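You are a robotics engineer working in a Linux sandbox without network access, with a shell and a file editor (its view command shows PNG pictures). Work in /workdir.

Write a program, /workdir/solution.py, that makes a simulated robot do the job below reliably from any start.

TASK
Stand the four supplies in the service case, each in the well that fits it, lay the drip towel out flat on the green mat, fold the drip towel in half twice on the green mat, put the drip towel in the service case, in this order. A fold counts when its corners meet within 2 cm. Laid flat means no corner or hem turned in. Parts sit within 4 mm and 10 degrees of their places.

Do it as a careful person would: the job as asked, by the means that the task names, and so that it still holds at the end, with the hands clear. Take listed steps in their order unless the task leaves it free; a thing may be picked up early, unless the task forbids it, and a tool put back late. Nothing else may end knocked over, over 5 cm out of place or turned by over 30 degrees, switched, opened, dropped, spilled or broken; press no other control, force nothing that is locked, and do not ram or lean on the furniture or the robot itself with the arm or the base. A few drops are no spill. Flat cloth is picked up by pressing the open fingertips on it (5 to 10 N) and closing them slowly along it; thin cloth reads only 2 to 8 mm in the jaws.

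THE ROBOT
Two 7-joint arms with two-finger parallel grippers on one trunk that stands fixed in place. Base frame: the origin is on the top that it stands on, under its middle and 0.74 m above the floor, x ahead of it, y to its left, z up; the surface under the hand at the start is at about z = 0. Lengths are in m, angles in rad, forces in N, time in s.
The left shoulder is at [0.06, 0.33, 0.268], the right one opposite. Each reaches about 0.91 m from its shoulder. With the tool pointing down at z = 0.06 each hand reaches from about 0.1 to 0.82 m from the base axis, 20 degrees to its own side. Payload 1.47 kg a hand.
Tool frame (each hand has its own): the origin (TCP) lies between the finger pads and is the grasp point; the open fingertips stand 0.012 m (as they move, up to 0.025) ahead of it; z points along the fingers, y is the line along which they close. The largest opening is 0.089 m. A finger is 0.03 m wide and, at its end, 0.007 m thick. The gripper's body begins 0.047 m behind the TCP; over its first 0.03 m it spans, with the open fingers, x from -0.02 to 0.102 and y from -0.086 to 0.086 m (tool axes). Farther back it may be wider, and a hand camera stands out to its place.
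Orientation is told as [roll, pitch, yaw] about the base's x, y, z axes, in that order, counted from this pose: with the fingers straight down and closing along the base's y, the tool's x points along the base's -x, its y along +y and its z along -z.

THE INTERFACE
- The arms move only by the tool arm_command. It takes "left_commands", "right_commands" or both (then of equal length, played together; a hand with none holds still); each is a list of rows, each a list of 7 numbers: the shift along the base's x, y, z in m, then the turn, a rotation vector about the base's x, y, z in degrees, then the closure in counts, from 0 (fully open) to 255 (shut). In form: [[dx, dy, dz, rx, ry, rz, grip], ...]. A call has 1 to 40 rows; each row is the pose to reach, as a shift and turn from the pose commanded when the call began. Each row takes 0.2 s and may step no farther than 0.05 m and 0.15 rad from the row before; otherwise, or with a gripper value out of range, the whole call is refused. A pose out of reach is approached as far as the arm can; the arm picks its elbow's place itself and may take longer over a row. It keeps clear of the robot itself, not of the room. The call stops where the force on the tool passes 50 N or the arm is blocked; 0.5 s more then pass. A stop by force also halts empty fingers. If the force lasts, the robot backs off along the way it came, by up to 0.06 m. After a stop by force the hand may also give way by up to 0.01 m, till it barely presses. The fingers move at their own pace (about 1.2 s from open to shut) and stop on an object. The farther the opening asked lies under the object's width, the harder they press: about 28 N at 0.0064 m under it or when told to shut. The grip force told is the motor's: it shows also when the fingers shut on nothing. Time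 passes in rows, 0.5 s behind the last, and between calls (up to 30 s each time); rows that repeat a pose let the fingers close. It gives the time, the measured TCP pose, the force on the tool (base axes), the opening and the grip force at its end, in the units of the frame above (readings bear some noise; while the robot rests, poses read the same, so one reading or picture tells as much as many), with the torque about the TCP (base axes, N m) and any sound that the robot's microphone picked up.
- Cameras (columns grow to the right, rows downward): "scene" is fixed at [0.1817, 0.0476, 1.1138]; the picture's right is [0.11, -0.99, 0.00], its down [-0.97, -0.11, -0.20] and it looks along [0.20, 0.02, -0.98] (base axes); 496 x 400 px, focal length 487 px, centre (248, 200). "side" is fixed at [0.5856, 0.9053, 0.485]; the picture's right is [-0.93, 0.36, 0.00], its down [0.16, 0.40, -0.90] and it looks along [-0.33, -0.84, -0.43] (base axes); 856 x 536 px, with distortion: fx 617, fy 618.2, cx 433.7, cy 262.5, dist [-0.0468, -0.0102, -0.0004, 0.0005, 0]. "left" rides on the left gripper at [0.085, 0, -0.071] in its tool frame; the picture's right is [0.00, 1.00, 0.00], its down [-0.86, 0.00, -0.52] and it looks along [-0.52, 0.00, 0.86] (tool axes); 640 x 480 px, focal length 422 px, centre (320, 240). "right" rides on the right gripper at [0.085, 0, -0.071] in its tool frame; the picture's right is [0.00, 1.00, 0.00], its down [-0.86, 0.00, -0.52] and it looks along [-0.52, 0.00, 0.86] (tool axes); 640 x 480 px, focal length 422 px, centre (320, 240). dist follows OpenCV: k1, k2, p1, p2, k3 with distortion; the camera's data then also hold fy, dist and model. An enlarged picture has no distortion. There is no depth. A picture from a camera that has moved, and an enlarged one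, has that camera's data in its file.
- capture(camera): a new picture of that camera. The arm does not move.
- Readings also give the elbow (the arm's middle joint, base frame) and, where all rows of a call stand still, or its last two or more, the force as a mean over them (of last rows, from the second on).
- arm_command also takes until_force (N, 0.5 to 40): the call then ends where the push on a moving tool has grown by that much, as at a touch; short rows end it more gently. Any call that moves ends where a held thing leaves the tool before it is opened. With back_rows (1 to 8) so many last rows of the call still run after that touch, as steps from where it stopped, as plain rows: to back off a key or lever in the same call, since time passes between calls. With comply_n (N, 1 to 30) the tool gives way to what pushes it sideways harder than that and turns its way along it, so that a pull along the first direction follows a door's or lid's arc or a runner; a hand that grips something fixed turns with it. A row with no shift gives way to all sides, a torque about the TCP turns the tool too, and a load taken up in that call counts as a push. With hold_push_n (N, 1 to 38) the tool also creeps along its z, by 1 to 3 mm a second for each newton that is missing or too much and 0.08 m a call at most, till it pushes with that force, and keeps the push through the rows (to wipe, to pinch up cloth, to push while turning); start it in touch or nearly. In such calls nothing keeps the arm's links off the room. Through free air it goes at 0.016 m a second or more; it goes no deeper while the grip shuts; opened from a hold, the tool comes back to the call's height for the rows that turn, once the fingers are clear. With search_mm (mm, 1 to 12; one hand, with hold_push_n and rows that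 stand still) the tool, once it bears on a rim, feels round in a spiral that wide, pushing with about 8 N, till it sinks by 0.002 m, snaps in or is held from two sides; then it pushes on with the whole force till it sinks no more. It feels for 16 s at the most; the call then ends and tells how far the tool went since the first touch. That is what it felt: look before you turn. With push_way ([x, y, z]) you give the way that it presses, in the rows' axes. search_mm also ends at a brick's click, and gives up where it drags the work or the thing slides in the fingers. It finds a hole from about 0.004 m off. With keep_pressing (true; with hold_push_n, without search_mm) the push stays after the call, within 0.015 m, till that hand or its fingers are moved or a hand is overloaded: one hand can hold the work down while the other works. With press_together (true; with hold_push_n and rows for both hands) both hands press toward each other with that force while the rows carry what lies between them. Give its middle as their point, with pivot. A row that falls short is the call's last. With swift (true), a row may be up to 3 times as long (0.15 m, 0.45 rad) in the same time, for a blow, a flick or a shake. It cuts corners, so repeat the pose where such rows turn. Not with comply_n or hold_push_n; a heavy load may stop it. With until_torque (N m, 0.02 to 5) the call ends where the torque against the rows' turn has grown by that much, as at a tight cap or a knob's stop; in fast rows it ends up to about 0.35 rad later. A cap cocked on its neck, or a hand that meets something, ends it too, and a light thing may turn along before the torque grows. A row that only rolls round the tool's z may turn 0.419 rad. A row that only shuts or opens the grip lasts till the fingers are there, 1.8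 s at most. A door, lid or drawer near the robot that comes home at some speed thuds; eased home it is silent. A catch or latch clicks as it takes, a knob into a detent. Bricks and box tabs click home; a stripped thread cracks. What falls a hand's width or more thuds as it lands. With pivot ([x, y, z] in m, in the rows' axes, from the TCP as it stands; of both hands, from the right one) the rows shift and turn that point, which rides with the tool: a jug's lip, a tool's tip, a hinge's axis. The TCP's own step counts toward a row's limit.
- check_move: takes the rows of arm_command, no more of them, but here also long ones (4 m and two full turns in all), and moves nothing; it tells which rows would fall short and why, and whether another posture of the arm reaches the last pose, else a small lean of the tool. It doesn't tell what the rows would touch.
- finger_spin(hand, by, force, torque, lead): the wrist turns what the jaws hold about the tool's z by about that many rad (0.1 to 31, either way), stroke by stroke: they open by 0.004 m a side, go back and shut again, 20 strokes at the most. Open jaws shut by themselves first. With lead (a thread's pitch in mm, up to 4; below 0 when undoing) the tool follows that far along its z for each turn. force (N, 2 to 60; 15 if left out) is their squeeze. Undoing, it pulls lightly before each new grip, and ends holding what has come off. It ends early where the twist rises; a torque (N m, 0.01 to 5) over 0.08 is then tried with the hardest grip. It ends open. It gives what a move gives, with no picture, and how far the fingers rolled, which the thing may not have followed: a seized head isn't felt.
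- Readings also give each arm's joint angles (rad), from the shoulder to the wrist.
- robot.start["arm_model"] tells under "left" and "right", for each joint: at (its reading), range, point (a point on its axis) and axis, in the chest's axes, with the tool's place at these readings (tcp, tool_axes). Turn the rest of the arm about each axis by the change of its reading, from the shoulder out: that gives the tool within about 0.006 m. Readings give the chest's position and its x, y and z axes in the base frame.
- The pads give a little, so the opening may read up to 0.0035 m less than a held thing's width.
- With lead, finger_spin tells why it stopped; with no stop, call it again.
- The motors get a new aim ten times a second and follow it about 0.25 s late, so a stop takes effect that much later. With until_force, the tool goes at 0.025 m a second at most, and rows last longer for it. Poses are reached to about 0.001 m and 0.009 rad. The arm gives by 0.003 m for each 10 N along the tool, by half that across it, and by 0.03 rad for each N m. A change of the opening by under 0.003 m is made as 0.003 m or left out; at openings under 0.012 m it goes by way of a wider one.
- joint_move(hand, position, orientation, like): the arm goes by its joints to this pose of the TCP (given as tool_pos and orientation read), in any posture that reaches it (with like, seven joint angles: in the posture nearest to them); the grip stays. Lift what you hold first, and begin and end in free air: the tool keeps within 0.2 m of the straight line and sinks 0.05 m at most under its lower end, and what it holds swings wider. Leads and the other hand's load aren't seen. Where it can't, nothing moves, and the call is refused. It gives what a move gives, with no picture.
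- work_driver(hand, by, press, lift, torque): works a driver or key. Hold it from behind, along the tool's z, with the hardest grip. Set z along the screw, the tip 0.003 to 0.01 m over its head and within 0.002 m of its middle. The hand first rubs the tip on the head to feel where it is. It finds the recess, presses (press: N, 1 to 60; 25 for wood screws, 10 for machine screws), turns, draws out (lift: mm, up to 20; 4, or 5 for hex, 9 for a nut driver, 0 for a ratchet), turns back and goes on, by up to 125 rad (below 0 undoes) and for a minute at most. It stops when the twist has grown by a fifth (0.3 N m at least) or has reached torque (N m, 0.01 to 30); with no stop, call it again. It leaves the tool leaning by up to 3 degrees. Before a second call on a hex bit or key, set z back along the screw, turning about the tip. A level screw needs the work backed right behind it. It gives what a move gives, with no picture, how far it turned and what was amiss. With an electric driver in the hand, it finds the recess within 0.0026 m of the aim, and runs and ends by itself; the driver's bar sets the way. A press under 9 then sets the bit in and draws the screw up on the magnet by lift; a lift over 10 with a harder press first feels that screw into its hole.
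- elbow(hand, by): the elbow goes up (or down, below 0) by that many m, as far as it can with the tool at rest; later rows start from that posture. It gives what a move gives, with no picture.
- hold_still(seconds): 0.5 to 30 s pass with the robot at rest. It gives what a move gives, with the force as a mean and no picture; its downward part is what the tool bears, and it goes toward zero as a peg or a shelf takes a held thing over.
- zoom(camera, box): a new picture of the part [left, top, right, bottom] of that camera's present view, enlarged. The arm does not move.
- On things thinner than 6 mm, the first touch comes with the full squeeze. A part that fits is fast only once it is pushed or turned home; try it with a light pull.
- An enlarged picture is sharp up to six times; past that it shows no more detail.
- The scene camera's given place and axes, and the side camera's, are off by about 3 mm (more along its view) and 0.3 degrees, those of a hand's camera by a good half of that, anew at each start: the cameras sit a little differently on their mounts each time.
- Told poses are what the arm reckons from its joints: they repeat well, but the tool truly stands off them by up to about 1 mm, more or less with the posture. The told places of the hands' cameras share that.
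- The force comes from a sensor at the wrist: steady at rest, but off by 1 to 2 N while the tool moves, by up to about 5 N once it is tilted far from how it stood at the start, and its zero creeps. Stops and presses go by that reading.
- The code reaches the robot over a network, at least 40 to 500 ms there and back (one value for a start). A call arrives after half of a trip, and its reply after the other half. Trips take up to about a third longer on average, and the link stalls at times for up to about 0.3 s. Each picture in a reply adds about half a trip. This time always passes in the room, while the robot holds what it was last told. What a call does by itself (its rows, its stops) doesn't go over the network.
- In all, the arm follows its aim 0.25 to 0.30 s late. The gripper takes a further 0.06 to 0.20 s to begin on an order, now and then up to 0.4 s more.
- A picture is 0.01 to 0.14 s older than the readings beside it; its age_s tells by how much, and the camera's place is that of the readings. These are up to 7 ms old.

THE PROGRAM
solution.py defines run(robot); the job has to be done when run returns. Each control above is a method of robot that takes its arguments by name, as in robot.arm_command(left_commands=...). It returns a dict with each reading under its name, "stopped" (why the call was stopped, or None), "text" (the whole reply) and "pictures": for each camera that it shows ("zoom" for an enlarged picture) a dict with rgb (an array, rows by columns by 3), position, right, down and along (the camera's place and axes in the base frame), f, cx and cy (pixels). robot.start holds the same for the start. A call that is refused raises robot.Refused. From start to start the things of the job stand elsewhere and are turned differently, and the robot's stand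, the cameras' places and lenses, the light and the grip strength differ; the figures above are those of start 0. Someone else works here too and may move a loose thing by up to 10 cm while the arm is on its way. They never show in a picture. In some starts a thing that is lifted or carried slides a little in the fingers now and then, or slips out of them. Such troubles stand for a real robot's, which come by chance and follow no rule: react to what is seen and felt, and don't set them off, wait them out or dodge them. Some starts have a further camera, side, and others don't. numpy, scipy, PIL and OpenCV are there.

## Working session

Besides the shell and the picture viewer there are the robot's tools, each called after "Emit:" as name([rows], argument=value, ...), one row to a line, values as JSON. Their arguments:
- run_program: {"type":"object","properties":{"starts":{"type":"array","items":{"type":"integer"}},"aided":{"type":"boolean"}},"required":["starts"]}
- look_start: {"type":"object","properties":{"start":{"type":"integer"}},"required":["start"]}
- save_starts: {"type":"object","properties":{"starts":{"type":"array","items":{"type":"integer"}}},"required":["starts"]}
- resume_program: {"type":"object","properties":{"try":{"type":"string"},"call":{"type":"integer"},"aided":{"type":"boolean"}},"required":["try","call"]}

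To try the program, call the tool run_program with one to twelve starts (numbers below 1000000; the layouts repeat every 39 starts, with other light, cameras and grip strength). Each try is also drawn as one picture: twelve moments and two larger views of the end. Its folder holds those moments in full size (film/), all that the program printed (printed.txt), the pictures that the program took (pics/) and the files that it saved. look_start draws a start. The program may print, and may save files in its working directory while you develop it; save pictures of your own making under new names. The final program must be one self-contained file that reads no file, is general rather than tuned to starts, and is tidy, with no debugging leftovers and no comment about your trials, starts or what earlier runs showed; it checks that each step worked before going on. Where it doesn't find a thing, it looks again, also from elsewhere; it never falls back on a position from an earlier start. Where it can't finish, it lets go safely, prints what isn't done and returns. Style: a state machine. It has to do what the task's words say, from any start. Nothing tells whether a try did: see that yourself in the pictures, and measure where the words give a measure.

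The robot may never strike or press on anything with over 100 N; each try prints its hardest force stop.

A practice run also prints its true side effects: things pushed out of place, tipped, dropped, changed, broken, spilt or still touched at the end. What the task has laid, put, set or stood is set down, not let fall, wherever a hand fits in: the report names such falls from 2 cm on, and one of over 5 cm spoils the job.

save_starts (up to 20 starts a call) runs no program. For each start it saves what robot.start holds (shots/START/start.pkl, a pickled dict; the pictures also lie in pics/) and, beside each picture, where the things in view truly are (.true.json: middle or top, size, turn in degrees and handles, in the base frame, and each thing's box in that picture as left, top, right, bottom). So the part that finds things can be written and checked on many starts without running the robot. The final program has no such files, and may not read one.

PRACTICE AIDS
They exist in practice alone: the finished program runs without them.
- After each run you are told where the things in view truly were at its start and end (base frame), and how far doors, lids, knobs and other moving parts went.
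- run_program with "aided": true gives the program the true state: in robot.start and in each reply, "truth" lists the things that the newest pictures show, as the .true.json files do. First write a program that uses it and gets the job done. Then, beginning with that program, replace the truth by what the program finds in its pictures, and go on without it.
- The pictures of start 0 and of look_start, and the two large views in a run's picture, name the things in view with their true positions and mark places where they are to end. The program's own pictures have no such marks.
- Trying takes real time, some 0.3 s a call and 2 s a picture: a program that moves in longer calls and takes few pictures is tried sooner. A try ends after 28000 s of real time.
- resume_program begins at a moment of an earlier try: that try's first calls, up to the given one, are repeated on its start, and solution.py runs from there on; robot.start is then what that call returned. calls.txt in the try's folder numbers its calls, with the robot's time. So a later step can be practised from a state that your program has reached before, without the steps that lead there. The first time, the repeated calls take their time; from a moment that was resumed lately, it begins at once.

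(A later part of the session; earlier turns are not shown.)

Emit:
run_program(starts=[286784,754776,249551,931472,960262,796653,153166,654617,963051,618695,630367,974754], aided=true)

```text
start 286784: the program ran to its end; ended at 872 s after 439 calls; force stops 0; side effects: none; picture: runs/044_start286784/film.png
truly, at the start (base frame, m): service case middle [0.305, 0.227, 0.015], turned 133.0 degrees; inhibitor bottle middle [0.534, 0.261, 0.04], turned 88.0 degrees; dye dropper middle [0.536, 0.313, 0.036], turned 88.0 degrees; test strip tub middle [0.53, 0.149, 0.032], turned 88.0 degrees; power bridge middle [0.532, 0.205, 0.024], turned 138.0 degrees; drip towel middle [0.435, -0.405, 0.02], its own corners [[0.496, -0.429, 0.001], [0.452, -0.32, 0.001], [0.409, -0.314, 0.001], [0.347, -0.517, 0.002]], 25% lying open; green mat top [0.37, -0.085, 0.0], turned -90.0 degrees; service case top [0.287, 0.21, 0.004], turned 133.0 degrees; brown supply tray middle [0.533, 0.233, 0.005], turned 88.0 degrees; fan nut middle [0.362, 0.42, 0.012], turned -90.0 degrees; fan nut middle [0.404, 0.42, 0.012], turned -90.0 degrees; fan hub middle [0.298, 0.42, 0.014], turned 90.0 degrees; fan nut middle [0.446, 0.42, 0.012], turned -90.0 degrees; fan nut middle [0.488, 0.42, 0.012], turned -90.0 degrees
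truly, at the end (base frame, m): service case middle [0.294, 0.23, 0.015], turned 134.0 degrees; inhibitor bottle middle [0.418, 0.247, 0.04], turned 63.0 degrees; dye dropper middle [0.386, 0.278, 0.036], turned 72.0 degrees; test strip tub middle [0.36, 0.308, 0.032], turned 43.0 degrees; power bridge middle [0.276, 0.213, 0.024], turned 133.0 degrees; drip towel middle [0.435, -0.405, 0.02], its own corners [[0.496, -0.429, 0.001], [0.452, -0.32, 0.001], [0.409, -0.314, 0.001], [0.347, -0.517, 0.002]], 25% lying open; green mat top [0.37, -0.085, 0.0], turned -90.0 degrees; service case top [0.276, 0.213, 0.004], turned 134.0 degrees; fan nut middle [0.404, 0.42, 0.012], turned -90.0 degrees; fan nut middle [0.362, 0.42, 0.012], turned -90.0 degrees; fan nut middle [0.446, 0.42, 0.012], turned -90.0 degrees; fan hub middle [0.298, 0.42, 0.014], turned 90.0 degrees; fan nut middle [0.488, 0.42, 0.012], turned -90.0 degrees; brown supply tray middle [0.532, 0.233, 0.005], turned 88.0 degrees; radiator fan middle [0.345, 0.535, 0.013], turned 94.0 degrees; drain valve middle [0.31, -0.79, 0.024], turned -90.0 degrees
Not done: stand the power bridge in its well; lay the towel flat; fold it once; fold it again; put it in the case. Last setback: the power bridge did not go into its well.

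start 754776: the program ran to its end; ended at 758 s after 419 calls; force stops 0; side effects: none; picture: runs/044_start754776/film.png
truly, at the start (base frame, m): service case middle [0.326, 0.342, 0.015], turned -89.0 degrees; inhibitor bottle middle [0.512, 0.348, 0.04], turned 88.0 degrees; dye dropper middle [0.514, 0.4, 0.036], turned 88.0 degrees; test strip tub middle [0.508, 0.235, 0.032], turned 88.0 degrees; power bridge middle [0.51, 0.292, 0.024], turned 138.0 degrees; drip towel middle [0.465, -0.325, 0.021], its own corners [[0.532, -0.344, 0.001], [0.476, -0.245, 0.001], [0.432, -0.243, 0.001], [0.369, -0.433, 0.002]], 27% lying open; green mat top [0.37, -0.035, 0.0], turned -90.0 degrees; service case top [0.351, 0.342, 0.004], turned -89.0 degrees; radiator fan middle [0.345, 0.585, 0.013], turned 94.0 degrees; fan hub middle [0.298, 0.47, 0.014], turned 90.0 degrees; fan nut middle [0.362, 0.47, 0.012], turned -90.0 degrees; fan nut middle [0.404, 0.47, 0.012], turned -90.0 degrees; long radiator middle [0.355, 0.835, 0.037], turned 90.0 degrees; finger guard middle [0.51, 0.595, 0.008], turned 95.0 degrees; fan nut middle [0.446, 0.47, 0.012], turned -90.0 degrees; leaflet middle [0.101, 0.835, 0.133], turned 90.0 degrees
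truly, at the end (base frame, m): service case middle [0.326, 0.343, 0.015], turned -89.0 degrees; inhibitor bottle middle [0.225, 0.414, 0.04], turned 118.0 degrees; dye dropper middle [0.224, 0.371, 0.036], turned 119.0 degrees; test strip tub middle [0.225, 0.331, 0.032], turned -179.0 degrees; power bridge middle [0.351, 0.339, 0.024], turned 91.0 degrees; drip towel middle [0.465, -0.325, 0.021], its own corners [[0.532, -0.344, 0.001], [0.476, -0.245, 0.001], [0.432, -0.243, 0.001], [0.369, -0.433, 0.002]], 27% lying open; green mat top [0.37, -0.035, 0.0], turned -90.0 degrees; service case top [0.35, 0.343, 0.004], turned -89.0 degrees; fan nut middle [0.404, 0.47, 0.012], turned -90.0 degrees; fan nut middle [0.362, 0.47, 0.012], turned -90.0 degrees; fan nut middle [0.446, 0.47, 0.012], turned -90.0 degrees; brown supply tray middle [0.511, 0.32, 0.005], turned 88.0 degrees; fan hub middle [0.298, 0.47, 0.014], turned 90.0 degrees; fan nut middle [0.488, 0.47, 0.012], turned -90.0 degrees; drain valve middle [0.31, -0.74, 0.024], turned -90.0 degrees; radiator fan middle [0.345, 0.585, 0.013], turned 94.0 degrees
Not done: stand the power bridge in its well; lay the towel flat; fold it once; fold it again; put it in the case. Last setback: the left arm cannot go there.

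start 249551: the program ran to its end; ended at 864 s after 436 calls; force stops 0; side effects: none; picture: runs/044_start249551/film.png
truly, at the start (base frame, m): service case middle [0.321, 0.397, 0.015], turned -76.0 degrees; inhibitor bottle middle [0.555, 0.446, 0.04], turned 87.0 degrees; dye dropper middle [0.558, 0.497, 0.036], turned 87.0 degrees; test strip tub middle [0.549, 0.333, 0.032], turned 87.0 degrees; power bridge middle [0.552, 0.39, 0.024], turned 137.0 degrees; drip towel middle [0.409, -0.232, 0.021], its own corners [[0.478, -0.25, 0.001], [0.421, -0.154, 0.001], [0.356, -0.141, 0.001], [0.325, -0.353, 0.003]], 29% lying open; green mat top [0.37, 0.065, 0.0], turned -90.0 degrees; service case top [0.345, 0.403, 0.004], turned -76.0 degrees; fan nut middle [0.446, 0.57, 0.012], turned -90.0 degrees; fan nut middle [0.404, 0.57, 0.012], turned -90.0 degrees; fan nut middle [0.488, 0.57, 0.012], turned -90.0 degrees; fan nut middle [0.362, 0.57, 0.012], turned -90.0 degrees; brown supply tray middle [0.554, 0.418, 0.005], turned 87.0 degrees; fan hub middle [0.298, 0.57, 0.014], turned 90.0 degrees; radiator fan middle [0.345, 0.685, 0.013], turned 94.0 degrees; finger guard middle [0.51, 0.695, 0.008], turned 95.0 degrees
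truly, at the end (base frame, m): service case middle [0.318, 0.399, 0.015], turned -76.0 degrees; inhibitor bottle middle [0.203, 0.447, 0.04], turned 131.0 degrees; dye dropper middle [0.213, 0.405, 0.036], turned 127.0 degrees; test strip tub middle [0.224, 0.366, 0.032], turned 104.0 degrees; power bridge middle [0.339, 0.406, 0.024], turned 104.0 degrees; drip towel middle [0.409, -0.232, 0.021], its own corners [[0.478, -0.25, 0.001], [0.421, -0.154, 0.001], [0.356, -0.141, 0.001], [0.325, -0.353, 0.003]], 29% lying open; green mat top [0.37, 0.065, 0.0], turned -90.0 degrees; service case top [0.342, 0.405, 0.004], turned -76.0 degrees; fan nut middle [0.404, 0.57, 0.012], turned -90.0 degrees; fan nut middle [0.362, 0.57, 0.012], turned -90.0 degrees; fan nut middle [0.446, 0.57, 0.012], turned -90.0 degrees; fan hub middle [0.298, 0.57, 0.014], turned 90.0 degrees; fan nut middle [0.488, 0.57, 0.012], turned -90.0 degrees; brown supply tray middle [0.554, 0.418, 0.005], turned 87.0 degrees; orange bent tube middle [0.184, -0.674, 0.051], turned 90.0 degrees; radiator fan middle [0.345, 0.685, 0.013], turned 94.0 degrees
Not done: stand the power bridge in its well; lay the towel flat; fold it once; fold it again; put it in the case. Last setback: the power bridge did not go into its well.

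start 931472: the program ran to its end; ended at 693 s after 383 calls; force stops 0; side effects: none; picture: runs/044_start931472/film.png
truly, at the start (base frame, m): service case middle [0.317, 0.314, 0.015], turned -115.0 degrees; inhibitor bottle middle [0.551, 0.398, 0.04], turned 90.0 degrees; dye dropper middle [0.55, 0.45, 0.036], turned 90.0 degrees; test strip tub middle [0.551, 0.285, 0.032], turned 90.0 degrees; power bridge middle [0.551, 0.342, 0.024], turned 140.0 degrees; drip towel middle [0.42, -0.264, 0.022], its own corners [[0.466, -0.321, 0.001], [0.45, -0.213, 0.001], [0.408, -0.166, 0.001], [0.313, -0.337, 0.019]], 24% lying open; green mat top [0.37, 0.015, 0.0], turned -90.0 degrees; service case top [0.339, 0.304, 0.004], turned -115.0 degrees; radiator fan middle [0.345, 0.635, 0.013], turned 94.0 degrees; fan hub middle [0.298, 0.52, 0.014], turned 90.0 degrees; fan nut middle [0.362, 0.52, 0.012], turned -90.0 degrees; fan nut middle [0.404, 0.52, 0.012], turned -90.0 degrees; fan nut middle [0.446, 0.52, 0.012], turned -90.0 degrees; leaflet middle [0.101, 0.885, 0.133], turned 90.0 degrees; finger guard middle [0.51, 0.645, 0.008], turned 95.0 degrees; long radiator middle [0.355, 0.885, 0.037], turned 90.0 degrees
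truly, at the end (base frame, m): service case middle [0.318, 0.314, 0.015], turned -115.0 degrees; inhibitor bottle middle [0.258, 0.423, 0.04], turned 96.0 degrees; dye dropper middle [0.239, 0.383, 0.036], turned 65.0 degrees; test strip tub middle [0.222, 0.346, 0.032], turned -25.0 degrees; power bridge middle [0.34, 0.303, 0.024], turned 65.0 degrees; drip towel middle [0.42, -0.264, 0.022], its own corners [[0.466, -0.321, 0.001], [0.45, -0.213, 0.001], [0.408, -0.166, 0.001], [0.313, -0.337, 0.019]], 24% lying open; green mat top [0.37, 0.015, 0.0], turned -90.0 degrees; service case top [0.34, 0.303, 0.004], turned -115.0 degrees; fan nut middle [0.404, 0.52, 0.012], turned -90.0 degrees; fan nut middle [0.362, 0.52, 0.012], turned -90.0 degrees; fan nut middle [0.446, 0.52, 0.012], turned -90.0 degrees; fan hub middle [0.298, 0.52, 0.014], turned 90.0 degrees; fan nut middle [0.488, 0.52, 0.012], turned -90.0 degrees; drain valve middle [0.31, -0.69, 0.024], turned -90.0 degrees; brown supply tray middle [0.551, 0.37, 0.005], turned 90.0 degrees; heat sensor middle [0.31, -0.73, 0.02], turned -90.0 degrees
Not done: stand the power bridge in its well; lay the towel flat; fold it once; fold it again; put it in the case. Last setback: the power bridge did not go into its well.

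start 960262: the program ran to its end; ended at 802 s after 365 calls; force stops 0; side effects: none; picture: runs/044_start960262/film.png
truly, at the start (base frame, m): service case middle [0.332, 0.338, 0.015], turned -152.0 degrees; inhibitor bottle middle [0.541, 0.366, 0.04], turned 95.0 degrees; dye dropper middle [0.536, 0.418, 0.036], turned 95.0 degrees; test strip tub middle [0.55, 0.253, 0.032], turned 95.0 degrees; power bridge middle [0.545, 0.31, 0.024], turned 145.0 degrees; drip towel middle [0.405, -0.298, 0.02], its own corners [[0.458, -0.345, 0.001], [0.438, -0.245, 0.001], [0.395, -0.196, 0.001], [0.272, -0.372, 0.001]], 27% lying open; green mat top [0.37, 0.015, 0.0], turned -90.0 degrees; service case top [0.343, 0.316, 0.004], turned -152.0 degrees; brown supply tray middle [0.543, 0.338, 0.005], turned 95.0 degrees; fan nut middle [0.404, 0.52, 0.012], turned -90.0 degrees; fan nut middle [0.446, 0.52, 0.012], turned -90.0 degrees; fan nut middle [0.362, 0.52, 0.012], turned -90.0 degrees; fan nut middle [0.488, 0.52, 0.012], turned -90.0 degrees; fan hub middle [0.298, 0.52, 0.014], turned 90.0 degrees; radiator fan middle [0.345, 0.635, 0.013], turned 94.0 degrees; finger guard middle [0.51, 0.645, 0.008], turned 95.0 degrees
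truly, at the end (base frame, m): service case middle [0.326, 0.339, 0.015], turned -152.0 degrees; inhibitor bottle middle [0.343, 0.463, 0.04], turned 93.0 degrees; dye dropper middle [0.305, 0.443, 0.036], turned 93.0 degrees; test strip tub middle [0.268, 0.423, 0.032], turned 119.0 degrees; power bridge middle [0.34, 0.32, 0.024], turned -151.0 degrees; drip towel middle [0.405, -0.298, 0.02], its own corners [[0.458, -0.345, 0.001], [0.438, -0.245, 0.001], [0.395, -0.196, 0.001], [0.272, -0.372, 0.001]], 27% lying open; green mat top [0.37, 0.015, 0.0], turned -90.0 degrees; service case top [0.338, 0.318, 0.004], turned -152.0 degrees; fan nut middle [0.404, 0.52, 0.012], turned -90.0 degrees; fan nut middle [0.362, 0.52, 0.012], turned -90.0 degrees; fan nut middle [0.446, 0.52, 0.012], turned -90.0 degrees; fan hub middle [0.298, 0.52, 0.014], turned 90.0 degrees; fan nut middle [0.488, 0.52, 0.012], turned -90.0 degrees; brown supply tray middle [0.543, 0.338, 0.005], turned 95.0 degrees; radiator fan middle [0.345, 0.635, 0.013], turned 94.0 degrees; orange bent tube middle [0.184, -0.724, 0.051], turned 90.0 degrees
Not done: stand the power bridge in its well; lay the towel flat; fold it once; fold it again; put it in the case. Last setback: the power bridge did not go into its well.

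start 796653: the program ran to its end; ended at 951 s after 400 calls; force stops 0; side effects: none; picture: runs/044_start796653/film.png
truly, at the start (base frame, m): service case middle [0.318, 0.353, 0.015], turned -75.0 degrees; inhibitor bottle middle [0.541, 0.398, 0.04], turned 104.0 degrees; dye dropper middle [0.529, 0.448, 0.036], turned 104.0 degrees; test strip tub middle [0.568, 0.288, 0.032], turned 104.0 degrees; power bridge middle [0.555, 0.343, 0.024], turned 154.0 degrees; drip towel middle [0.413, -0.248, 0.019], its own corners [[0.484, -0.247, 0.001], [0.403, -0.164, 0.001], [0.355, -0.176, 0.001], [0.382, -0.396, 0.002]], 29% lying open; green mat top [0.37, 0.015, 0.0], turned -90.0 degrees; service case top [0.342, 0.359, 0.004], turned -75.0 degrees; radiator fan middle [0.345, 0.635, 0.013], turned 94.0 degrees; fan hub middle [0.298, 0.52, 0.014], turned 90.0 degrees; fan nut middle [0.362, 0.52, 0.012], turned -90.0 degrees; fan nut middle [0.404, 0.52, 0.012], turned -90.0 degrees; leaflet middle [0.101, 0.885, 0.133], turned 90.0 degrees; fan nut middle [0.446, 0.52, 0.012], turned -90.0 degrees; long radiator middle [0.355, 0.885, 0.037], turned 90.0 degrees; finger guard middle [0.51, 0.645, 0.008], turned 95.0 degrees
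truly, at the end (base frame, m): service case middle [0.319, 0.356, 0.015], turned -75.0 degrees; inhibitor bottle middle [0.318, 0.328, 0.018], turned -91.0 degrees; dye dropper middle [0.215, 0.359, 0.036], turned 118.0 degrees; test strip tub middle [0.224, 0.32, 0.032], turned 15.0 degrees; power bridge middle [0.364, 0.358, 0.024], turned 88.0 degrees; drip towel middle [0.413, -0.248, 0.019], its own corners [[0.484, -0.247, 0.001], [0.403, -0.164, 0.001], [0.355, -0.176, 0.001], [0.382, -0.396, 0.002]], 29% lying open; green mat top [0.37, 0.015, 0.0], turned -90.0 degrees; service case top [0.342, 0.362, 0.004], turned -75.0 degrees; fan nut middle [0.404, 0.52, 0.012], turned -90.0 degrees; fan nut middle [0.362, 0.52, 0.012], turned -90.0 degrees; fan nut middle [0.446, 0.52, 0.012], turned -90.0 degrees; fan hub middle [0.298, 0.52, 0.014], turned 90.0 degrees; fan nut middle [0.488, 0.52, 0.012], turned -90.0 degrees; brown supply tray middle [0.548, 0.371, 0.005], turned 104.0 degrees; drain valve middle [0.31, -0.69, 0.024], turned -90.0 degrees; heat sensor middle [0.31, -0.73, 0.02], turned -90.0 degrees
Not done: stand the power bridge in its well; stand the inhibitor bottle in its well; lay the towel flat; fold it once; fold it again; put it in the case. Last setback: the inhibitor bottle is no longer there.

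start 153166: the program ran to its end; ended at 561 s after 257 calls; force stops 0; side effects: none; picture: runs/044_start153166/film.png
truly, at the start (base frame, m): service case middle [0.306, 0.233, 0.015], turned -42.0 degrees; inhibitor bottle middle [0.517, 0.286, 0.04], turned 92.0 degrees; dye dropper middle [0.515, 0.338, 0.036], turned 92.0 degrees; test strip tub middle [0.522, 0.173, 0.032], turned 92.0 degrees; power bridge middle [0.52, 0.23, 0.024], turned 142.0 degrees; drip towel middle [0.485, -0.406, 0.02], its own corners [[0.554, -0.45, 0.001], [0.522, -0.35, 0.001], [0.476, -0.312, 0.001], [0.343, -0.461, 0.001]], 24% lying open; green mat top [0.37, -0.085, 0.0], turned -90.0 degrees; service case top [0.322, 0.251, 0.004], turned -42.0 degrees; brown supply tray middle [0.518, 0.258, 0.005], turned 92.0 degrees; fan nut middle [0.404, 0.42, 0.012], turned -90.0 degrees; fan nut middle [0.446, 0.42, 0.012], turned -90.0 degrees; fan nut middle [0.362, 0.42, 0.012], turned -90.0 degrees; fan nut middle [0.488, 0.42, 0.012], turned -90.0 degrees; fan hub middle [0.298, 0.42, 0.014], turned 90.0 degrees; radiator fan middle [0.345, 0.535, 0.013], turned 94.0 degrees; finger guard middle [0.51, 0.545, 0.008], turned 95.0 degrees
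truly, at the end (base frame, m): service case middle [0.302, 0.234, 0.015], turned -43.0 degrees; inhibitor bottle middle [0.18, 0.21, 0.04], turned 79.0 degrees; dye dropper middle [0.211, 0.181, 0.036], turned 80.0 degrees; test strip tub middle [0.243, 0.154, 0.032], turned 47.0 degrees; power bridge middle [0.303, 0.234, 0.01], turned 136.0 degrees; drip towel middle [0.485, -0.406, 0.02], its own corners [[0.554, -0.45, 0.001], [0.522, -0.35, 0.001], [0.476, -0.312, 0.001], [0.343, -0.461, 0.001]], 24% lying open; green mat top [0.37, -0.085, 0.0], turned -90.0 degrees; service case top [0.319, 0.252, 0.004], turned -43.0 degrees; fan nut middle [0.404, 0.42, 0.012], turned -90.0 degrees; fan nut middle [0.362, 0.42, 0.012], turned -90.0 degrees; fan nut middle [0.446, 0.42, 0.012], turned -90.0 degrees; fan hub middle [0.298, 0.42, 0.014], turned 90.0 degrees; brown supply tray middle [0.518, 0.258, 0.005], turned 92.0 degrees; fan nut middle [0.488, 0.42, 0.012], turned -90.0 degrees; radiator fan middle [0.345, 0.535, 0.013], turned 94.0 degrees; drain valve middle [0.31, -0.79, 0.024], turned -90.0 degrees
Not done: stand the power bridge in its well; lay the towel flat; fold it once; fold it again; put it in the case. Last setback: the power bridge is no longer there.

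start 654617: the program ran to its end; ended at 486 s after 231 calls; force stops 0; side effects: none; picture: runs/044_start654617/film.png
truly, at the start (base frame, m): service case middle [0.29, 0.319, 0.015], turned 76.0 degrees; inhibitor bottle middle [0.55, 0.309, 0.04], turned 96.0 degrees; dye dropper middle [0.544, 0.361, 0.036], turned 96.0 degrees; test strip tub middle [0.561, 0.197, 0.032], turned 96.0 degrees; power bridge middle [0.555, 0.253, 0.024], turned 146.0 degrees; drip towel middle [0.427, -0.332, 0.018], its own corners [[0.493, -0.332, 0.001], [0.421, -0.263, 0.001], [0.376, -0.252, 0.001], [0.389, -0.46, 0.002]], 27% lying open; green mat top [0.37, -0.035, 0.0], turned -90.0 degrees; service case top [0.266, 0.325, 0.004], turned 76.0 degrees; brown supply tray middle [0.552, 0.281, 0.005], turned 96.0 degrees; fan nut middle [0.404, 0.47, 0.012], turned -90.0 degrees; fan nut middle [0.362, 0.47, 0.012], turned -90.0 degrees; fan nut middle [0.446, 0.47, 0.012], turned -90.0 degrees; fan nut middle [0.488, 0.47, 0.012], turned -90.0 degrees; fan hub middle [0.298, 0.47, 0.014], turned 90.0 degrees
truly, at the end (base frame, m): service case middle [0.288, 0.318, 0.015], turned 76.0 degrees; inhibitor bottle middle [0.369, 0.223, 0.04], turned 112.0 degrees; dye dropper middle [0.379, 0.264, 0.036], turned 83.0 degrees; test strip tub middle [0.389, 0.304, 0.032], turned 76.0 degrees; power bridge middle [0.402, 0.356, 0.024], turned 76.0 degrees; drip towel middle [0.427, -0.332, 0.018], its own corners [[0.493, -0.332, 0.001], [0.421, -0.263, 0.001], [0.376, -0.252, 0.001], [0.389, -0.46, 0.002]], 27% lying open; green mat top [0.37, -0.035, 0.0], turned -90.0 degrees; service case top [0.265, 0.324, 0.004], turned 76.0 degrees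; fan nut middle [0.404, 0.47, 0.012], turned -90.0 degrees; fan nut middle [0.362, 0.47, 0.012], turned -90.0 degrees; fan nut middle [0.446, 0.47, 0.012], turned -90.0 degrees; fan nut middle [0.488, 0.47, 0.012], turned -90.0 degrees; fan hub middle [0.298, 0.47, 0.014], turned 90.0 degrees; brown supply tray middle [0.554, 0.281, 0.005], turned 96.0 degrees; drain valve middle [0.31, -0.74, 0.024], turned -90.0 degrees; radiator fan middle [0.345, 0.585, 0.013], turned 94.0 degrees
Not done: stand the power bridge in its well; lay the towel flat; fold it once; fold it again; put it in the case. Last setback: no posture reaches the place.

start 963051: the program ran to its end; ended at 1029 s after 421 calls; force stops 0; side effects: none; picture: runs/044_start963051/film.png
truly, at the start (base frame, m): service case middle [0.309, 0.315, 0.015], turned 140.0 degrees; inhibitor bottle middle [0.549, 0.369, 0.04], turned 79.0 degrees; dye dropper middle [0.558, 0.42, 0.036], turned 79.0 degrees; test strip tub middle [0.528, 0.258, 0.032], turned 79.0 degrees; power bridge middle [0.538, 0.314, 0.024], turned 129.0 degrees; drip towel middle [0.404, -0.268, 0.02], its own corners [[0.466, -0.295, 0.001], [0.425, -0.191, 0.001], [0.36, -0.182, 0.001], [0.304, -0.391, 0.001]], 27% lying open; green mat top [0.37, 0.015, 0.0], turned -90.0 degrees; service case top [0.293, 0.296, 0.004], turned 140.0 degrees; brown supply tray middle [0.543, 0.341, 0.005], turned 79.0 degrees; fan nut middle [0.404, 0.52, 0.012], turned -90.0 degrees; fan nut middle [0.446, 0.52, 0.012], turned -90.0 degrees; fan nut middle [0.362, 0.52, 0.012], turned -90.0 degrees; fan nut middle [0.488, 0.52, 0.012], turned -90.0 degrees; fan hub middle [0.298, 0.52, 0.014], turned 90.0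 degrees
truly, at the end (base frame, m): service case middle [0.312, 0.318, 0.015], turned 140.0 degrees; inhibitor bottle middle [0.434, 0.349, 0.04], turned 70.0 degrees; dye dropper middle [0.4, 0.377, 0.036], turned 70.0 degrees; test strip tub middle [0.369, 0.401, 0.032], turned 50.0 degrees; power bridge middle [0.298, 0.3, 0.024], turned 140.0 degrees; drip towel middle [0.404, -0.268, 0.02], its own corners [[0.466, -0.295, 0.001], [0.425, -0.191, 0.001], [0.36, -0.182, 0.001], [0.304, -0.391, 0.001]], 27% lying open; green mat top [0.37, 0.015, 0.0], turned -90.0 degrees; service case top [0.297, 0.3, 0.004], turned 140.0 degrees; fan nut middle [0.404, 0.52, 0.012], turned -90.0 degrees; fan nut middle [0.362, 0.52, 0.012], turned -90.0 degrees; fan nut middle [0.446, 0.52, 0.012], turned -90.0 degrees; fan hub middle [0.298, 0.52, 0.014], turned 90.0 degrees; fan nut middle [0.488, 0.52, 0.012], turned -90.0 degrees; brown supply tray middle [0.543, 0.341, 0.005], turned 79.0 degrees; orange bent tube middle [0.184, -0.724, 0.051], turned 90.0 degrees; radiator fan middle [0.345, 0.635, 0.013], turned 94.0 degrees
Not done: stand the power bridge in its well; lay the towel flat; fold it once; fold it again; put it in the case. Last setback: the power bridge did not go into its well.

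start 618695: the program ran to its end; ended at 877 s after 405 calls; force stops 0; side effects: none; picture: runs/044_start618695/film.png
truly, at the start (base frame, m): service case middle [0.326, 0.441, 0.015], turned -90.0 degrees; inhibitor bottle middle [0.504, 0.401, 0.04], turned 90.0 degrees; dye dropper middle [0.504, 0.453, 0.036], turned 90.0 degrees; test strip tub middle [0.505, 0.288, 0.032], turned 90.0 degrees; power bridge middle [0.504, 0.345, 0.024], turned 140.0 degrees; drip towel middle [0.362, -0.238, 0.019], its own corners [[0.434, -0.278, 0.001], [0.391, -0.165, 0.001], [0.361, -0.156, 0.001], [0.215, -0.31, 0.001]], 30% lying open; green mat top [0.32, 0.065, 0.0], turned -90.0 degrees; service case top [0.351, 0.441, 0.004], turned -90.0 degrees; brown supply tray middle [0.504, 0.373, 0.005], turned 90.0 degrees; fan nut middle [0.354, 0.57, 0.012], turned -90.0 degrees; fan nut middle [0.396, 0.57, 0.012], turned -90.0 degrees; fan nut middle [0.312, 0.57, 0.012], turned -90.0 degrees; fan nut middle [0.438, 0.57, 0.012], turned -90.0 degrees; fan hub middle [0.248, 0.57, 0.014], turned 90.0 degrees
truly, at the end (base frame, m): service case middle [0.329, 0.441, 0.015], turned -91.0 degrees; inhibitor bottle middle [0.228, 0.514, 0.04], turned 129.0 degrees; dye dropper middle [0.228, 0.471, 0.036], turned 90.0 degrees; test strip tub middle [0.227, 0.43, 0.032], turned 179.0 degrees; power bridge middle [0.353, 0.439, 0.024], turned 89.0 degrees; drip towel middle [0.362, -0.238, 0.019], its own corners [[0.434, -0.278, 0.001], [0.391, -0.165, 0.001], [0.361, -0.156, 0.001], [0.215, -0.31, 0.001]], 30% lying open; green mat top [0.32, 0.065, 0.0], turned -90.0 degrees; service case top [0.353, 0.44, 0.004], turned -91.0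 degrees; fan nut middle [0.354, 0.57, 0.012], turned -90.0 degrees; fan nut middle [0.396, 0.57, 0.012], turned -90.0 degrees; fan nut middle [0.312, 0.57, 0.012], turned -90.0 degrees; fan nut middle [0.438, 0.57, 0.012], turned -90.0 degrees; brown supply tray middle [0.504, 0.373, 0.005], turned 90.0 degrees; drain valve middle [0.26, -0.64, 0.024], turned -90.0 degrees; fan hub middle [0.248, 0.57, 0.014], turned 90.0 degrees; heat sensor middle [0.26, -0.68, 0.02], turned -90.0 degrees
Not done: stand the power bridge in its well; lay the towel flat; fold it once; fold it again; put it in the case. Last setback: the power bridge did not go into its well.

start 630367: the program ran to its end; ended at 723 s after 334 calls; force stops 0; side effects: none; picture: runs/044_start630367/film.png
truly, at the start (base frame, m): service case middle [0.318, 0.259, 0.015], turned -147.0 degrees; inhibitor bottle middle [0.539, 0.3, 0.04], turned 101.0 degrees; dye dropper middle [0.53, 0.351, 0.036], turned 101.0 degrees; test strip tub middle [0.561, 0.189, 0.032], turned 101.0 degrees; power bridge middle [0.55, 0.245, 0.024], turned 151.0 degrees; drip towel middle [0.429, -0.354, 0.019], its own corners [[0.495, -0.382, 0.001], [0.456, -0.285, 0.001], [0.413, -0.263, 0.001], [0.318, -0.468, 0.002]], 30% lying open; green mat top [0.37, -0.035, 0.0], turned -90.0 degrees; service case top [0.331, 0.238, 0.004], turned -147.0 degrees; fan shroud middle [0.515, 0.755, 0.005], turned 87.0 degrees; long radiator middle [0.355, 0.835, 0.037], turned 90.0 degrees; radiator fan middle [0.345, 0.585, 0.013], turned 94.0 degrees; finger guard middle [0.51, 0.595, 0.008], turned 95.0 degrees; fan nut middle [0.404, 0.47, 0.012], turned -90.0 degrees; fan nut middle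 [0.446, 0.47, 0.012], turned -90.0 degrees; fan nut middle [0.362, 0.47, 0.012], turned -90.0 degrees; fan shroud middle [0.515, 0.915, 0.005], turned 93.0 degrees
truly, at the end (base frame, m): service case middle [0.317, 0.26, 0.015], turned -147.0 degrees; inhibitor bottle middle [0.324, 0.385, 0.04], turned 74.0 degrees; dye dropper middle [0.288, 0.36, 0.036], turned 104.0 degrees; test strip tub middle [0.254, 0.339, 0.032], turned -147.0 degrees; power bridge middle [0.329, 0.239, 0.024], turned 33.0 degrees; drip towel middle [0.429, -0.354, 0.019], its own corners [[0.495, -0.382, 0.001], [0.456, -0.285, 0.001], [0.413, -0.263, 0.001], [0.318, -0.468, 0.002]], 30% lying open; green mat top [0.37, -0.035, 0.0], turned -90.0 degrees; service case top [0.331, 0.24, 0.004], turned -147.0 degrees; fan nut middle [0.404, 0.47, 0.012], turned -90.0 degrees; fan nut middle [0.362, 0.47, 0.012], turned -90.0 degrees; fan nut middle [0.446, 0.47, 0.012], turned -90.0 degrees; fan nut middle [0.488, 0.47, 0.012], turned -90.0 degrees; fan hub middle [0.298, 0.47, 0.014], turned 90.0 degrees; brown supply tray middle [0.545, 0.273, 0.005], turned 101.0 degrees; drain valve middle [0.31, -0.74, 0.024], turned -90.0 degrees; radiator fan middle [0.345, 0.585, 0.013], turned 94.0 degrees
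Not done: stand the power bridge in its well; lay the towel flat; fold it once; fold it again; put it in the case. Last setback: the power bridge did not go into its well.

start 974754: the program ran to its end; ended at 803 s after 431 calls; force stops 0; side effects: none; picture: runs/044_start974754/film.png
truly, at the start (base frame, m): service case middle [0.302, 0.322, 0.015], turned -155.0 degrees; inhibitor bottle middle [0.574, 0.401, 0.04], turned 89.0 degrees; dye dropper middle [0.575, 0.453, 0.036], turned 89.0 degrees; test strip tub middle [0.572, 0.288, 0.032], turned 89.0 degrees; power bridge middle [0.573, 0.345, 0.024], turned 139.0 degrees; drip towel middle [0.402, -0.304, 0.019], its own corners [[0.472, -0.329, 0.001], [0.425, -0.236, 0.001], [0.375, -0.215, 0.002], [0.297, -0.418, 0.002]], 30% lying open; green mat top [0.37, 0.015, 0.0], turned -90.0 degrees; service case top [0.312, 0.3, 0.004], turned -155.0 degrees
truly, at the end (base frame, m): service case middle [0.301, 0.321, 0.015], turned -155.0 degrees; inhibitor bottle middle [0.325, 0.443, 0.04], turned 114.0 degrees; dye dropper middle [0.286, 0.427, 0.036], turned 82.0 degrees; test strip tub middle [0.248, 0.407, 0.032], turned 116.0 degrees; power bridge middle [0.314, 0.301, 0.024], turned 25.0 degrees; drip towel middle [0.402, -0.304, 0.019], its own corners [[0.472, -0.329, 0.001], [0.425, -0.236, 0.001], [0.375, -0.215, 0.002], [0.297, -0.418, 0.002]], 30% lying open; green mat top [0.37, 0.015, 0.0], turned -90.0 degrees; service case top [0.312, 0.299, 0.004], turned -155.0 degrees; fan nut middle [0.404, 0.52, 0.012], turned -90.0 degrees; fan nut middle [0.362, 0.52, 0.012], turned -90.0 degrees; fan nut middle [0.446, 0.52, 0.012], turned -90.0 degrees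; fan hub middle [0.298, 0.52, 0.014], turned 90.0 degrees; fan nut middle [0.488, 0.52, 0.012], turned -90.0 degrees; brown supply tray middle [0.573, 0.373, 0.005], turned 89.0 degrees; orange bent tube middle [0.184, -0.724, 0.051], turned 90.0 degrees; radiator fan middle [0.345, 0.635, 0.013], turned 94.0 degrees
Not done: stand the power bridge in its well; lay the towel flat; fold it once; fold it again; put it in the case. Last setback: the power bridge did not go into its well.
```

```bash
cd /workdir; for f in runs/044_*/log.txt; do echo -n "${f:14:6} "; grep -E "^(well look|top|FORCED|SETBACK)" $f | python3 -c "
import sys,re
o=[]
for l in sys.stdin:
    if l.startswith('well'): n=l.split('<')[0].split()[-1][:3]
    elif l.startswith('top'): o.append(n+('' if 'stopped' in l else '?')+'%.1f'%(1000*float(l.split()[-1])))
    elif l.startswith('FORCED'): o.append('F')
    elif 'did not go' not in l: o.append('<'+l[8:].strip()+'>')
print(*o)"; done; grep -n "SUPPLIES" runs/044_start796653/log.txt | cut -c1-140| head -20;  grep -n "SUPPLIES" runs/044_start153166/log.txt | cut -c1-140
```

```text
153166 bri8.5 tub0.1 dro-0.1 bot-0.1 <the power bridge is no longer there> <no posture reaches the place> <no posture reaches the place> <the power bridge is no longer there> <the power bridge is no longer there> <the power bridge is no longer there> <the power bridge is no longer there> <the power bridge is no longer there> <the power bridge is no longer there> <the power bridge is no longer there>
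249551 bri7.5 tub0.5 dro0.7 bot-0.2 bri8.8 bri8.2 bri8.8 bri6.7 bri8.2 bri8.8 bri8.2 bri8.8 bri8.6
286784 bri8.8 tub0.4 dro0.2 bot0.6 bri7.8 bri8.6 bri8.5 bri8.8 bri8.2 bri8.9 bri8.0 bri8.2 bri9.1
618695 <the left hand did not arrive> tub0.5 dro0.2 bot0.1 bri8.2 bri8.2 bri8.3 bri8.0 bri8.1 bri8.2 bri7.9 bri8.3 bri8.1 bri8.4
630367 <the left arm cannot go there> tub0.5 dro0.6 bot-0.4 <the left arm cannot go there> bri9.1 bri9.2 bri8.0 bri8.2 bri8.1 <the left arm cannot go there> bri7.9 <the left arm cannot go there> bri8.1
654617 bri6.8 tub0.1 dro0.2 bot0.4 bri7.3 bri7.3 bri8.8 <the hand met something on its way to the power bridge> <no posture reaches the place> <no posture reaches the place> <no posture reaches the place> <no posture reaches the place> <no posture reaches the place> <no posture reaches the place> <no posture reaches the place>
754776 <the power bridge is no longer there> F tub5.4 dro-0.8 bot0.2 bri8.1 tub0.2 bri6.9 bri8.2 bri8.3 bri7.2 bri7.0 bri6.7 <the left arm cannot go there>
796653 bri7.8 tub0.6 dro-1.8 F bot5.4 bri8.2 <the inhibitor bottle is no longer there> bri8.1 <the inhibitor bottle is no longer there> bri8.4 <the inhibitor bottle is no longer there> <the inhibitor bottle is no longer there> bri8.0 <the inhibitor bottle is no longer there>
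931472 <no posture reaches the place> tub0.5 <the left hand did not arrive> bot0.3 bri8.4 <the left hand did not arrive> bri8.3 dro-0.2 bri8.1 bri8.2 bri8.2 bri8.5 bri8.2 bri8.2
960262 bri8.9 tub0.6 dro0.3 bot0.4 <the left hand did not arrive> bri8.2 bri8.2 bri8.4 bri8.3 bri8.3 <the left hand did not arrive> bri8.3 <the left hand did not arrive> bri8.3
963051 bri8.0 F tub5.0 dro-0.7 bot-0.2 bri8.3 tub0.0 bri8.9 bri8.8 bri9.0 bri8.8 bri8.8 bri8.6
974754 bri7.9 tub0.4 F dro5.2 bot0.1 bri8.1 dro0.1 bri7.3 <the left hand did not arrive> <the left hand did not arrive> bri7.3 bri7.5 bri7.2 bri7.2 bri7.0
43:SUPPLIES bridge 327.0/4/0 tub 345.5/4/0 dropper 329.1/4/0 bottle 339.0/4/0 case [0.318, 0.353] -75.0
90:SUPPLIES bridge 139.8/4/0 tub 345.5/4/0 dropper 329.1/4/0 bottle 339.0/4/0 case [0.318, 0.353] -75.0
137:SUPPLIES bridge 139.8/4/0 tub 0.9/4/0 dropper 329.1/4/0 bottle 339.0/4/0 case [0.318, 0.353] -75.0
180:SUPPLIES bridge 139.8/4/0 tub 0.8/4/0 dropper 0.9/4/0 bottle 339.0/4/0 case [0.318, 0.353] -75.0
279:SUPPLIES bridge 156.5/4/0 tub 0.8/4/0 dropper 0.9/4/0 bottle 135.7/-1/90 case [0.318, 0.353] -75.0
338:SUPPLIES bridge 156.7/4/0 tub 0.8/4/0 dropper 0.9/4/0 bottle 135.7/-1/90 case [0.318, 0.353] -75.0
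374:SUPPLIES bridge 156.7/4/0 tub 0.8/4/0 dropper 0.9/4/0 bottle 135.7/-1/90 case [0.318, 0.353] -75.0
423:SUPPLIES bridge 156.7/4/0 tub 0.8/4/0 dropper 0.9/4/0 bottle 136.5/-1/90 case [0.318, 0.353] -75.0
446:SUPPLIES bridge 156.7/4/0 tub 0.8/4/0 dropper 0.9/4/0 bottle 136.5/-1/90 case [0.318, 0.353] -75.0
510:SUPPLIES bridge 156.1/4/0 tub 0.8/4/0 dropper 0.9/4/0 bottle 136.5/-1/90 case [0.318, 0.353] -75.0
548:SUPPLIES bridge 156.1/4/0 tub 0.8/4/0 dropper 0.9/4/0 bottle 136.5/-1/90 case [0.318, 0.353] -75.0
594:SUPPLIES bridge 153.0/4/0 tub 0.9/4/0 dropper 0.9/4/0 bottle 135.7/-1/90 case [0.319, 0.356] -75.0
623:SUPPLIES bridge 153.0/4/0 tub 0.9/4/0 dropper 0.9/4/0 bottle 135.7/-1/90 case [0.319, 0.356] -75.0
667:SUPPLIES bridge 154.4/4/0 tub 0.9/4/0 dropper 0.9/4/0 bottle 135.7/-1/90 case [0.319, 0.356] -75.0
712:SUPPLIES bridge 154.4/4/0 tub 0.9/4/0 dropper 0.9/4/0 bottle 135.7/-1/90 case [0.319, 0.356] -75.0
43:SUPPLIES bridge 260.4/4/0 tub 276.0/4/0 dropper 338.5/4/0 bottle 341.6/4/0 case [0.306, 0.233] -42.0
97:SUPPLIES bridge 138.3/4/0 tub 277.9/4/0 dropper 339.8/4/0 bottle 343.3/4/0 case [0.304, 0.234] -42.0
139:SUPPLIES bridge 139.8/4/0 tub 1.9/4/0 dropper 341.7/4/0 bottle 345.2/4/0 case [0.302, 0.234] -43.0
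190:SUPPLIES bridge 119.3/4/90 tub 1.9/4/0 dropper 0.7/4/0 bottle 345.2/4/0 case [0.302, 0.234] -43.0
225:SUPPLIES bridge 119.3/4/90 tub 1.9/4/0 dropper 0.7/4/0 bottle 0.3/4/0 case [0.302, 0.234] -43.0
261:SUPPLIES bridge 119.3/4/90 tub 1.9/4/0 dropper 0.7/4/0 bottle 0.3/4/0 case [0.302, 0.234] -43.0
271:SUPPLIES bridge 119.3/4/90 tub 1.9/4/0 dropper 0.7/4/0 bottle 0.3/4/0 case [0.302, 0.234] -43.0
286:SUPPLIES bridge 119.3/4/90 tub 1.9/4/0 dropper 0.7/4/0 bottle 0.3/4/0 case [0.302, 0.234] -43.0
310:SUPPLIES bridge 119.3/4/90 tub 1.9/4/0 dropper 0.7/4/0 bottle 0.3/4/0 case [0.302, 0.234] -43.0
334:SUPPLIES bridge 119.3/4/90 tub 1.9/4/0 dropper 0.7/4/0 bottle 0.3/4/0 case [0.302, 0.234] -43.0
373:SUPPLIES bridge 119.3/4/90 tub 1.9/4/0 dropper 0.7/4/0 bottle 0.3/4/0 case [0.302, 0.234] -43.0
407:SUPPLIES bridge 119.3/4/90 tub 1.9/4/0 dropper 0.7/4/0 bottle 0.3/4/0 case [0.302, 0.234] -43.0
436:SUPPLIES bridge 119.3/4/90 tub 1.9/4/0 dropper 0.7/4/0 bottle 0.3/4/0 case [0.302, 0.234] -43.0
460:SUPPLIES bridge 119.3/4/90 tub 1.9/4/0 dropper 0.7/4/0 bottle 0.3/4/0 case [0.302, 0.234] -43.0
487:SUPPLIES bridge 119.3/4/90 tub 1.9/4/0 dropper 0.7/4/0 bottle 0.3/4/0 case [0.302, 0.234] -43.0
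```

```bash
cd /workdir; sed -n 140,190p runs/044_start153166/log.txt | grep -v "hold_ \|^found\|^case" | cut -c1-250; for s in 618695 630367 754776 931472; do echo == $s; grep -m1 -B5 "^SETBACK" runs/044_start$s/log.txt | cut -c1-420; done
```

```text
STATE STAND
transfer option 0.25
transfer option 0.25
transfer option 0.25
transfer option -0.2
transfer option -0.2
transfer option -0.2
transfer option -0.2
transfer option -0.2
transfer option -0.2
transfer option 0.25
transfer option 0.25
transfer option 0.25
transfer option 0.5
transfer option 0.5
transfer option 0.5
transfer option 0.5
enter 1.35 [('left', 1)]
  #80 [195.3/274] joint  dq=0.02 | l [0.212 0.181 0.192] [ 0.    0.5  -0.22] F=[-0.1 -0.1 -0.3] w=0.0884 g=0.1 q=[ 1.6 -0.7 -0.9  2.6 -0.2  1.5 -2.3]  
  #81 [196.9/277] arm_c3  | l [0.212 0.182 0.138] [ 0.    0.51 -0.22] F=[-0.2  0.  -0.2] w=0.0376 g=0.0 q=[ 1.6 -0.6 -1.   2.7 -0.3  1.3 -2.4]  
  #83 x015_stand_l
well look dye dropper <[0.234 0.16  0.   ] y-0.75 s0.72>
  #84 [203.6/285] arm_c16  | l [0.514 0.338 0.136] [-0.   0.5  0. ] F=[-0.3  0.  -0.5] w=0.0376 g=0.1 q=[ 2.3 -0.8 -2.   1.7 -0.6  1.7 -2.7]  
  #86 x016_stand_l
close look dye dropper <[0.516 0.338 0.004] y0.00 s0.62>
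  #87 [209.8/293] arm_c8 {'until_force': 5.0} | l [0.516 0.338 0.063] [ 0.   0.5 -0. ] F=[-0.1 -0.2  0.2] w=0.0372 g=0.0 q=[ 2.3 -0.9 -2.1  1.7 -0.6  1.5 -2.7]  
  #88 [211.6/296] arm_c1  | l [0.516 0.338 0.063] [ 0.   0.5 -0. ] F=[-0.1 -0.2  0.3] w=0.0208 g=28.1 q=[ 2.3 -0.9 -2.1  1.7 -0.6  1.5 -2.7]  
  #89 [216.8/305] arm_c21  | l [0.212 0.18  0.086] [-0.    0.5  -0.23] F=[-0.1 -0.3 -0.2] w=0.0208 g=27.6 q=[ 1.8 -0.6 -1.2  2.7 -0.4  1.2 -2.4]  
  #90 [220.4/311] arm_c14 {'until_force': 4.0} | l [0.212 0.181 0.062] [-0.    0.5  -0.23] F=[0.  0.1 0.8] w=0.0208 g=28.0 q=[ 1.9 -0.6 -1.4  2.7 -0.4  1.1 -2.4] STOP stopped in row 13 (left hand): the force on the tool changed by as much as was aske
lowered 0.0004
  #91 [222.0/313] arm_c1  | l [0.212 0.181 0.062] [-0.    0.5  -0.23] F=[-0.1 -0.2  0.1] w=0.0289 g=0.1 q=[ 1.9 -0.6 -1.4  2.7 -0.4  1.1 -2.4]  
  #92 [223.7/316] arm_c3  | l [0.212 0.181 0.108] [-0.    0.5  -0.23] F=[ 0.1 -0.1 -0.4] w=0.0289 g=0.1 q=[ 1.7 -0.7 -1.2  2.7 -0.4  1.3 -2.4]  
  #93 [224.9/318] arm_c1  | l [0.212 0.181 0.121] [-0.    0.5  -0.23] F=[ 0.1 -0.1 -0.3] w=0.0289 g=0.1 q=[ 1.7 -0.7 -1.1  2.7 -0.3  1.3 -2.3]  
  #94 [226.7/319] arm_c1  | l [0.213 0.181 0.121] [ 0.    0.5  -0.23] F=[ 0.1 -0.1  0. ] w=0.0 g=22.5 q=[ 1.7 -0.7 -1.1  2.7 -0.3  1.3 -2.4]  
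  #95 [230.1/323] arm_c12 {'until_force': 4.0} | l [0.212 0.181 0.096] [ 0.    0.5  -0.23] F=[0.  0.1 0.8] w=0.0 g=21.8 q=[ 1.8 -0.6 -1.2  2.7 -0.4  1.2 -2.4] STOP stopped in row 12 (left hand): the force on the tool changed by as much as was asked; 
top stopped in row 12 (left hand): the force on the tool changed -0.0001
  #96 [231.5/324] arm_c2  | l [0.211 0.18  0.121] [ 0.    0.5  -0.23] F=[ 0.4  0.  -0.3] w=0.0 g=23.1 q=[ 1.7 -0.7 -1.1  2.7 -0.3  1.3 -2.4]  
  #97 [233.4/326] arm_c1  | l [0.212 0.181 0.121] [ 0.    0.5  -0.23] F=[ 0.3  0.  -0.4] w=0.0289 g=0.0 q=[ 1.7 -0.7 -1.1  2.7 -0.3  1.3 -2.4]  
  #98 [235.6/329] arm_c5  | l [0.364 0.259 0.192] [-0.    0.5  -0.12] F=[ 0.1 -0.3 -0.1] w=0.0289 g=0.1 q=[ 1.8 -0.6 -1.4  2.2 -0.4  1.6 -2.6]  
STATE SURVEY
enter 0.42 [('left', 1)]
  #99 [238.2/334] joint  dq=0.02 | l [0.418 0.286 0.358] [0.04 0.47 1.13] F=[ 0.3 -0.6 -0.6] w=0.0289 g=0.0 q=[ 1.5 -0.8 -1.1  1.9 -0.2  1.7 -1.5]  
  #100 [240.4/336] arm_c1  | l [0.418 0.285 0.358] [0.04 0.46 1.13] F=[-0.1 -0.8 -0.2] w=0.0884 g=0.1 q=[ 1.5 -0.8 -1.1  1.9 -0.2  1.7 -1.5]  
  #102 x017_survey_l
SUPPLIES bridge 119.3/4/90 tub 1.9/4/0 dropper 0.7/4/0 bottle 345.2/4/0 case [0.302, 0.234] -43.0
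== 618695
transfer option 0.75
enter 1.37 [('left', 1)]
  #26 joint_move REFUSED it found no way there; nothing moved
  #27 [63.8/90] joint  dq=0.24 | l [0.211 0.444 0.23 ] [0.   0.75 1.58] F=[-0.4 -0.4  0. ] w=0.0888 g=0.1 q=[-2.6 -1.3  1.1  2.4  0.6  2.3  2.6]  
  #28 [65.5/92] arm_c2  | l [0.223 0.388 0.191] [0.   0.75 1.58] F=[-0.1 -0.1  0.3] w=0.0888 g=0.0 q=[-2.1 -1.   0.9  2.6  0.7  2.1  3.1]  ["left hand out of reach, approached as far as the arm can: row 2 (row 2: the arm would meet the robot's body; short by 0.016 m and 0.0 rad)"]
SETBACK the left hand did not arrive
== 630367
transfer option -0.45
enter 4.05 [('left', 2)]
  #25 [63.6/95] joint  dq=0.05 | l [0.604 0.475 0.326] [ 0.68  0.75 -2.19] F=[0.9 0.7 1.5] w=0.0888 g=0.1 q=[-1.7  0.5  1.8  2.   1.9 -0.5 -1.7]  
  #26 joint_move REFUSED it found no way there; nothing moved
  #27 joint_move REFUSED it found no way there; nothing moved
SETBACK the left arm cannot go there
== 754776
well look power bridge <[0.225 0.34  0.   ] y-1.55 s0.62>
  #30 [67.2/99] arm_c14  | l [0.51  0.292 0.127] [-0.   -0.45 -0.72] F=[ 0.3  0.  -0.1] w=0.0281 g=0.1 q=[-0.3  0.3  0.2  2.  -2.6 -0.6 -1.3]  
  #31 [68.2/100] hold_ {'seconds': 0.5} | l [0.51  0.292 0.127] [-0.   -0.45 -0.72] F=[0.1 0.1 0. ] w=0.0281 g=0.1 q=[-0.3  0.3  0.2  2.  -2.6 -0.6 -1.3] | r [ 0.42 -0.52  0.36] [ 0.3   0.31 -1.56] F=[-0.1  0.2 -0.3] w=0.0887 g=0.1 q=[-1.  -0.3  0.2  2.   0.5  1.4 -2.4]  
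  #32 x010_stand_l
close look power bridge <[0.511 0.291 0.004] y-0.72 s0.42>
SETBACK the power bridge is no longer there
== 931472
found dye dropper <[0.551 0.452 0.004] y0.00 s0.50>
found test strip tub <[0.552 0.286 0.004] y-0.02 s0.52>
found power bridge <[0.551 0.344 0.004] y2.44 s0.64>
SUPPLIES bridge 354.8/4/0 tub 335.5/4/0 dropper 318.7/4/0 bottle 295.5/4/0 case [0.317, 0.314] -115.0
STATE STAND
SETBACK no posture reaches the place
```

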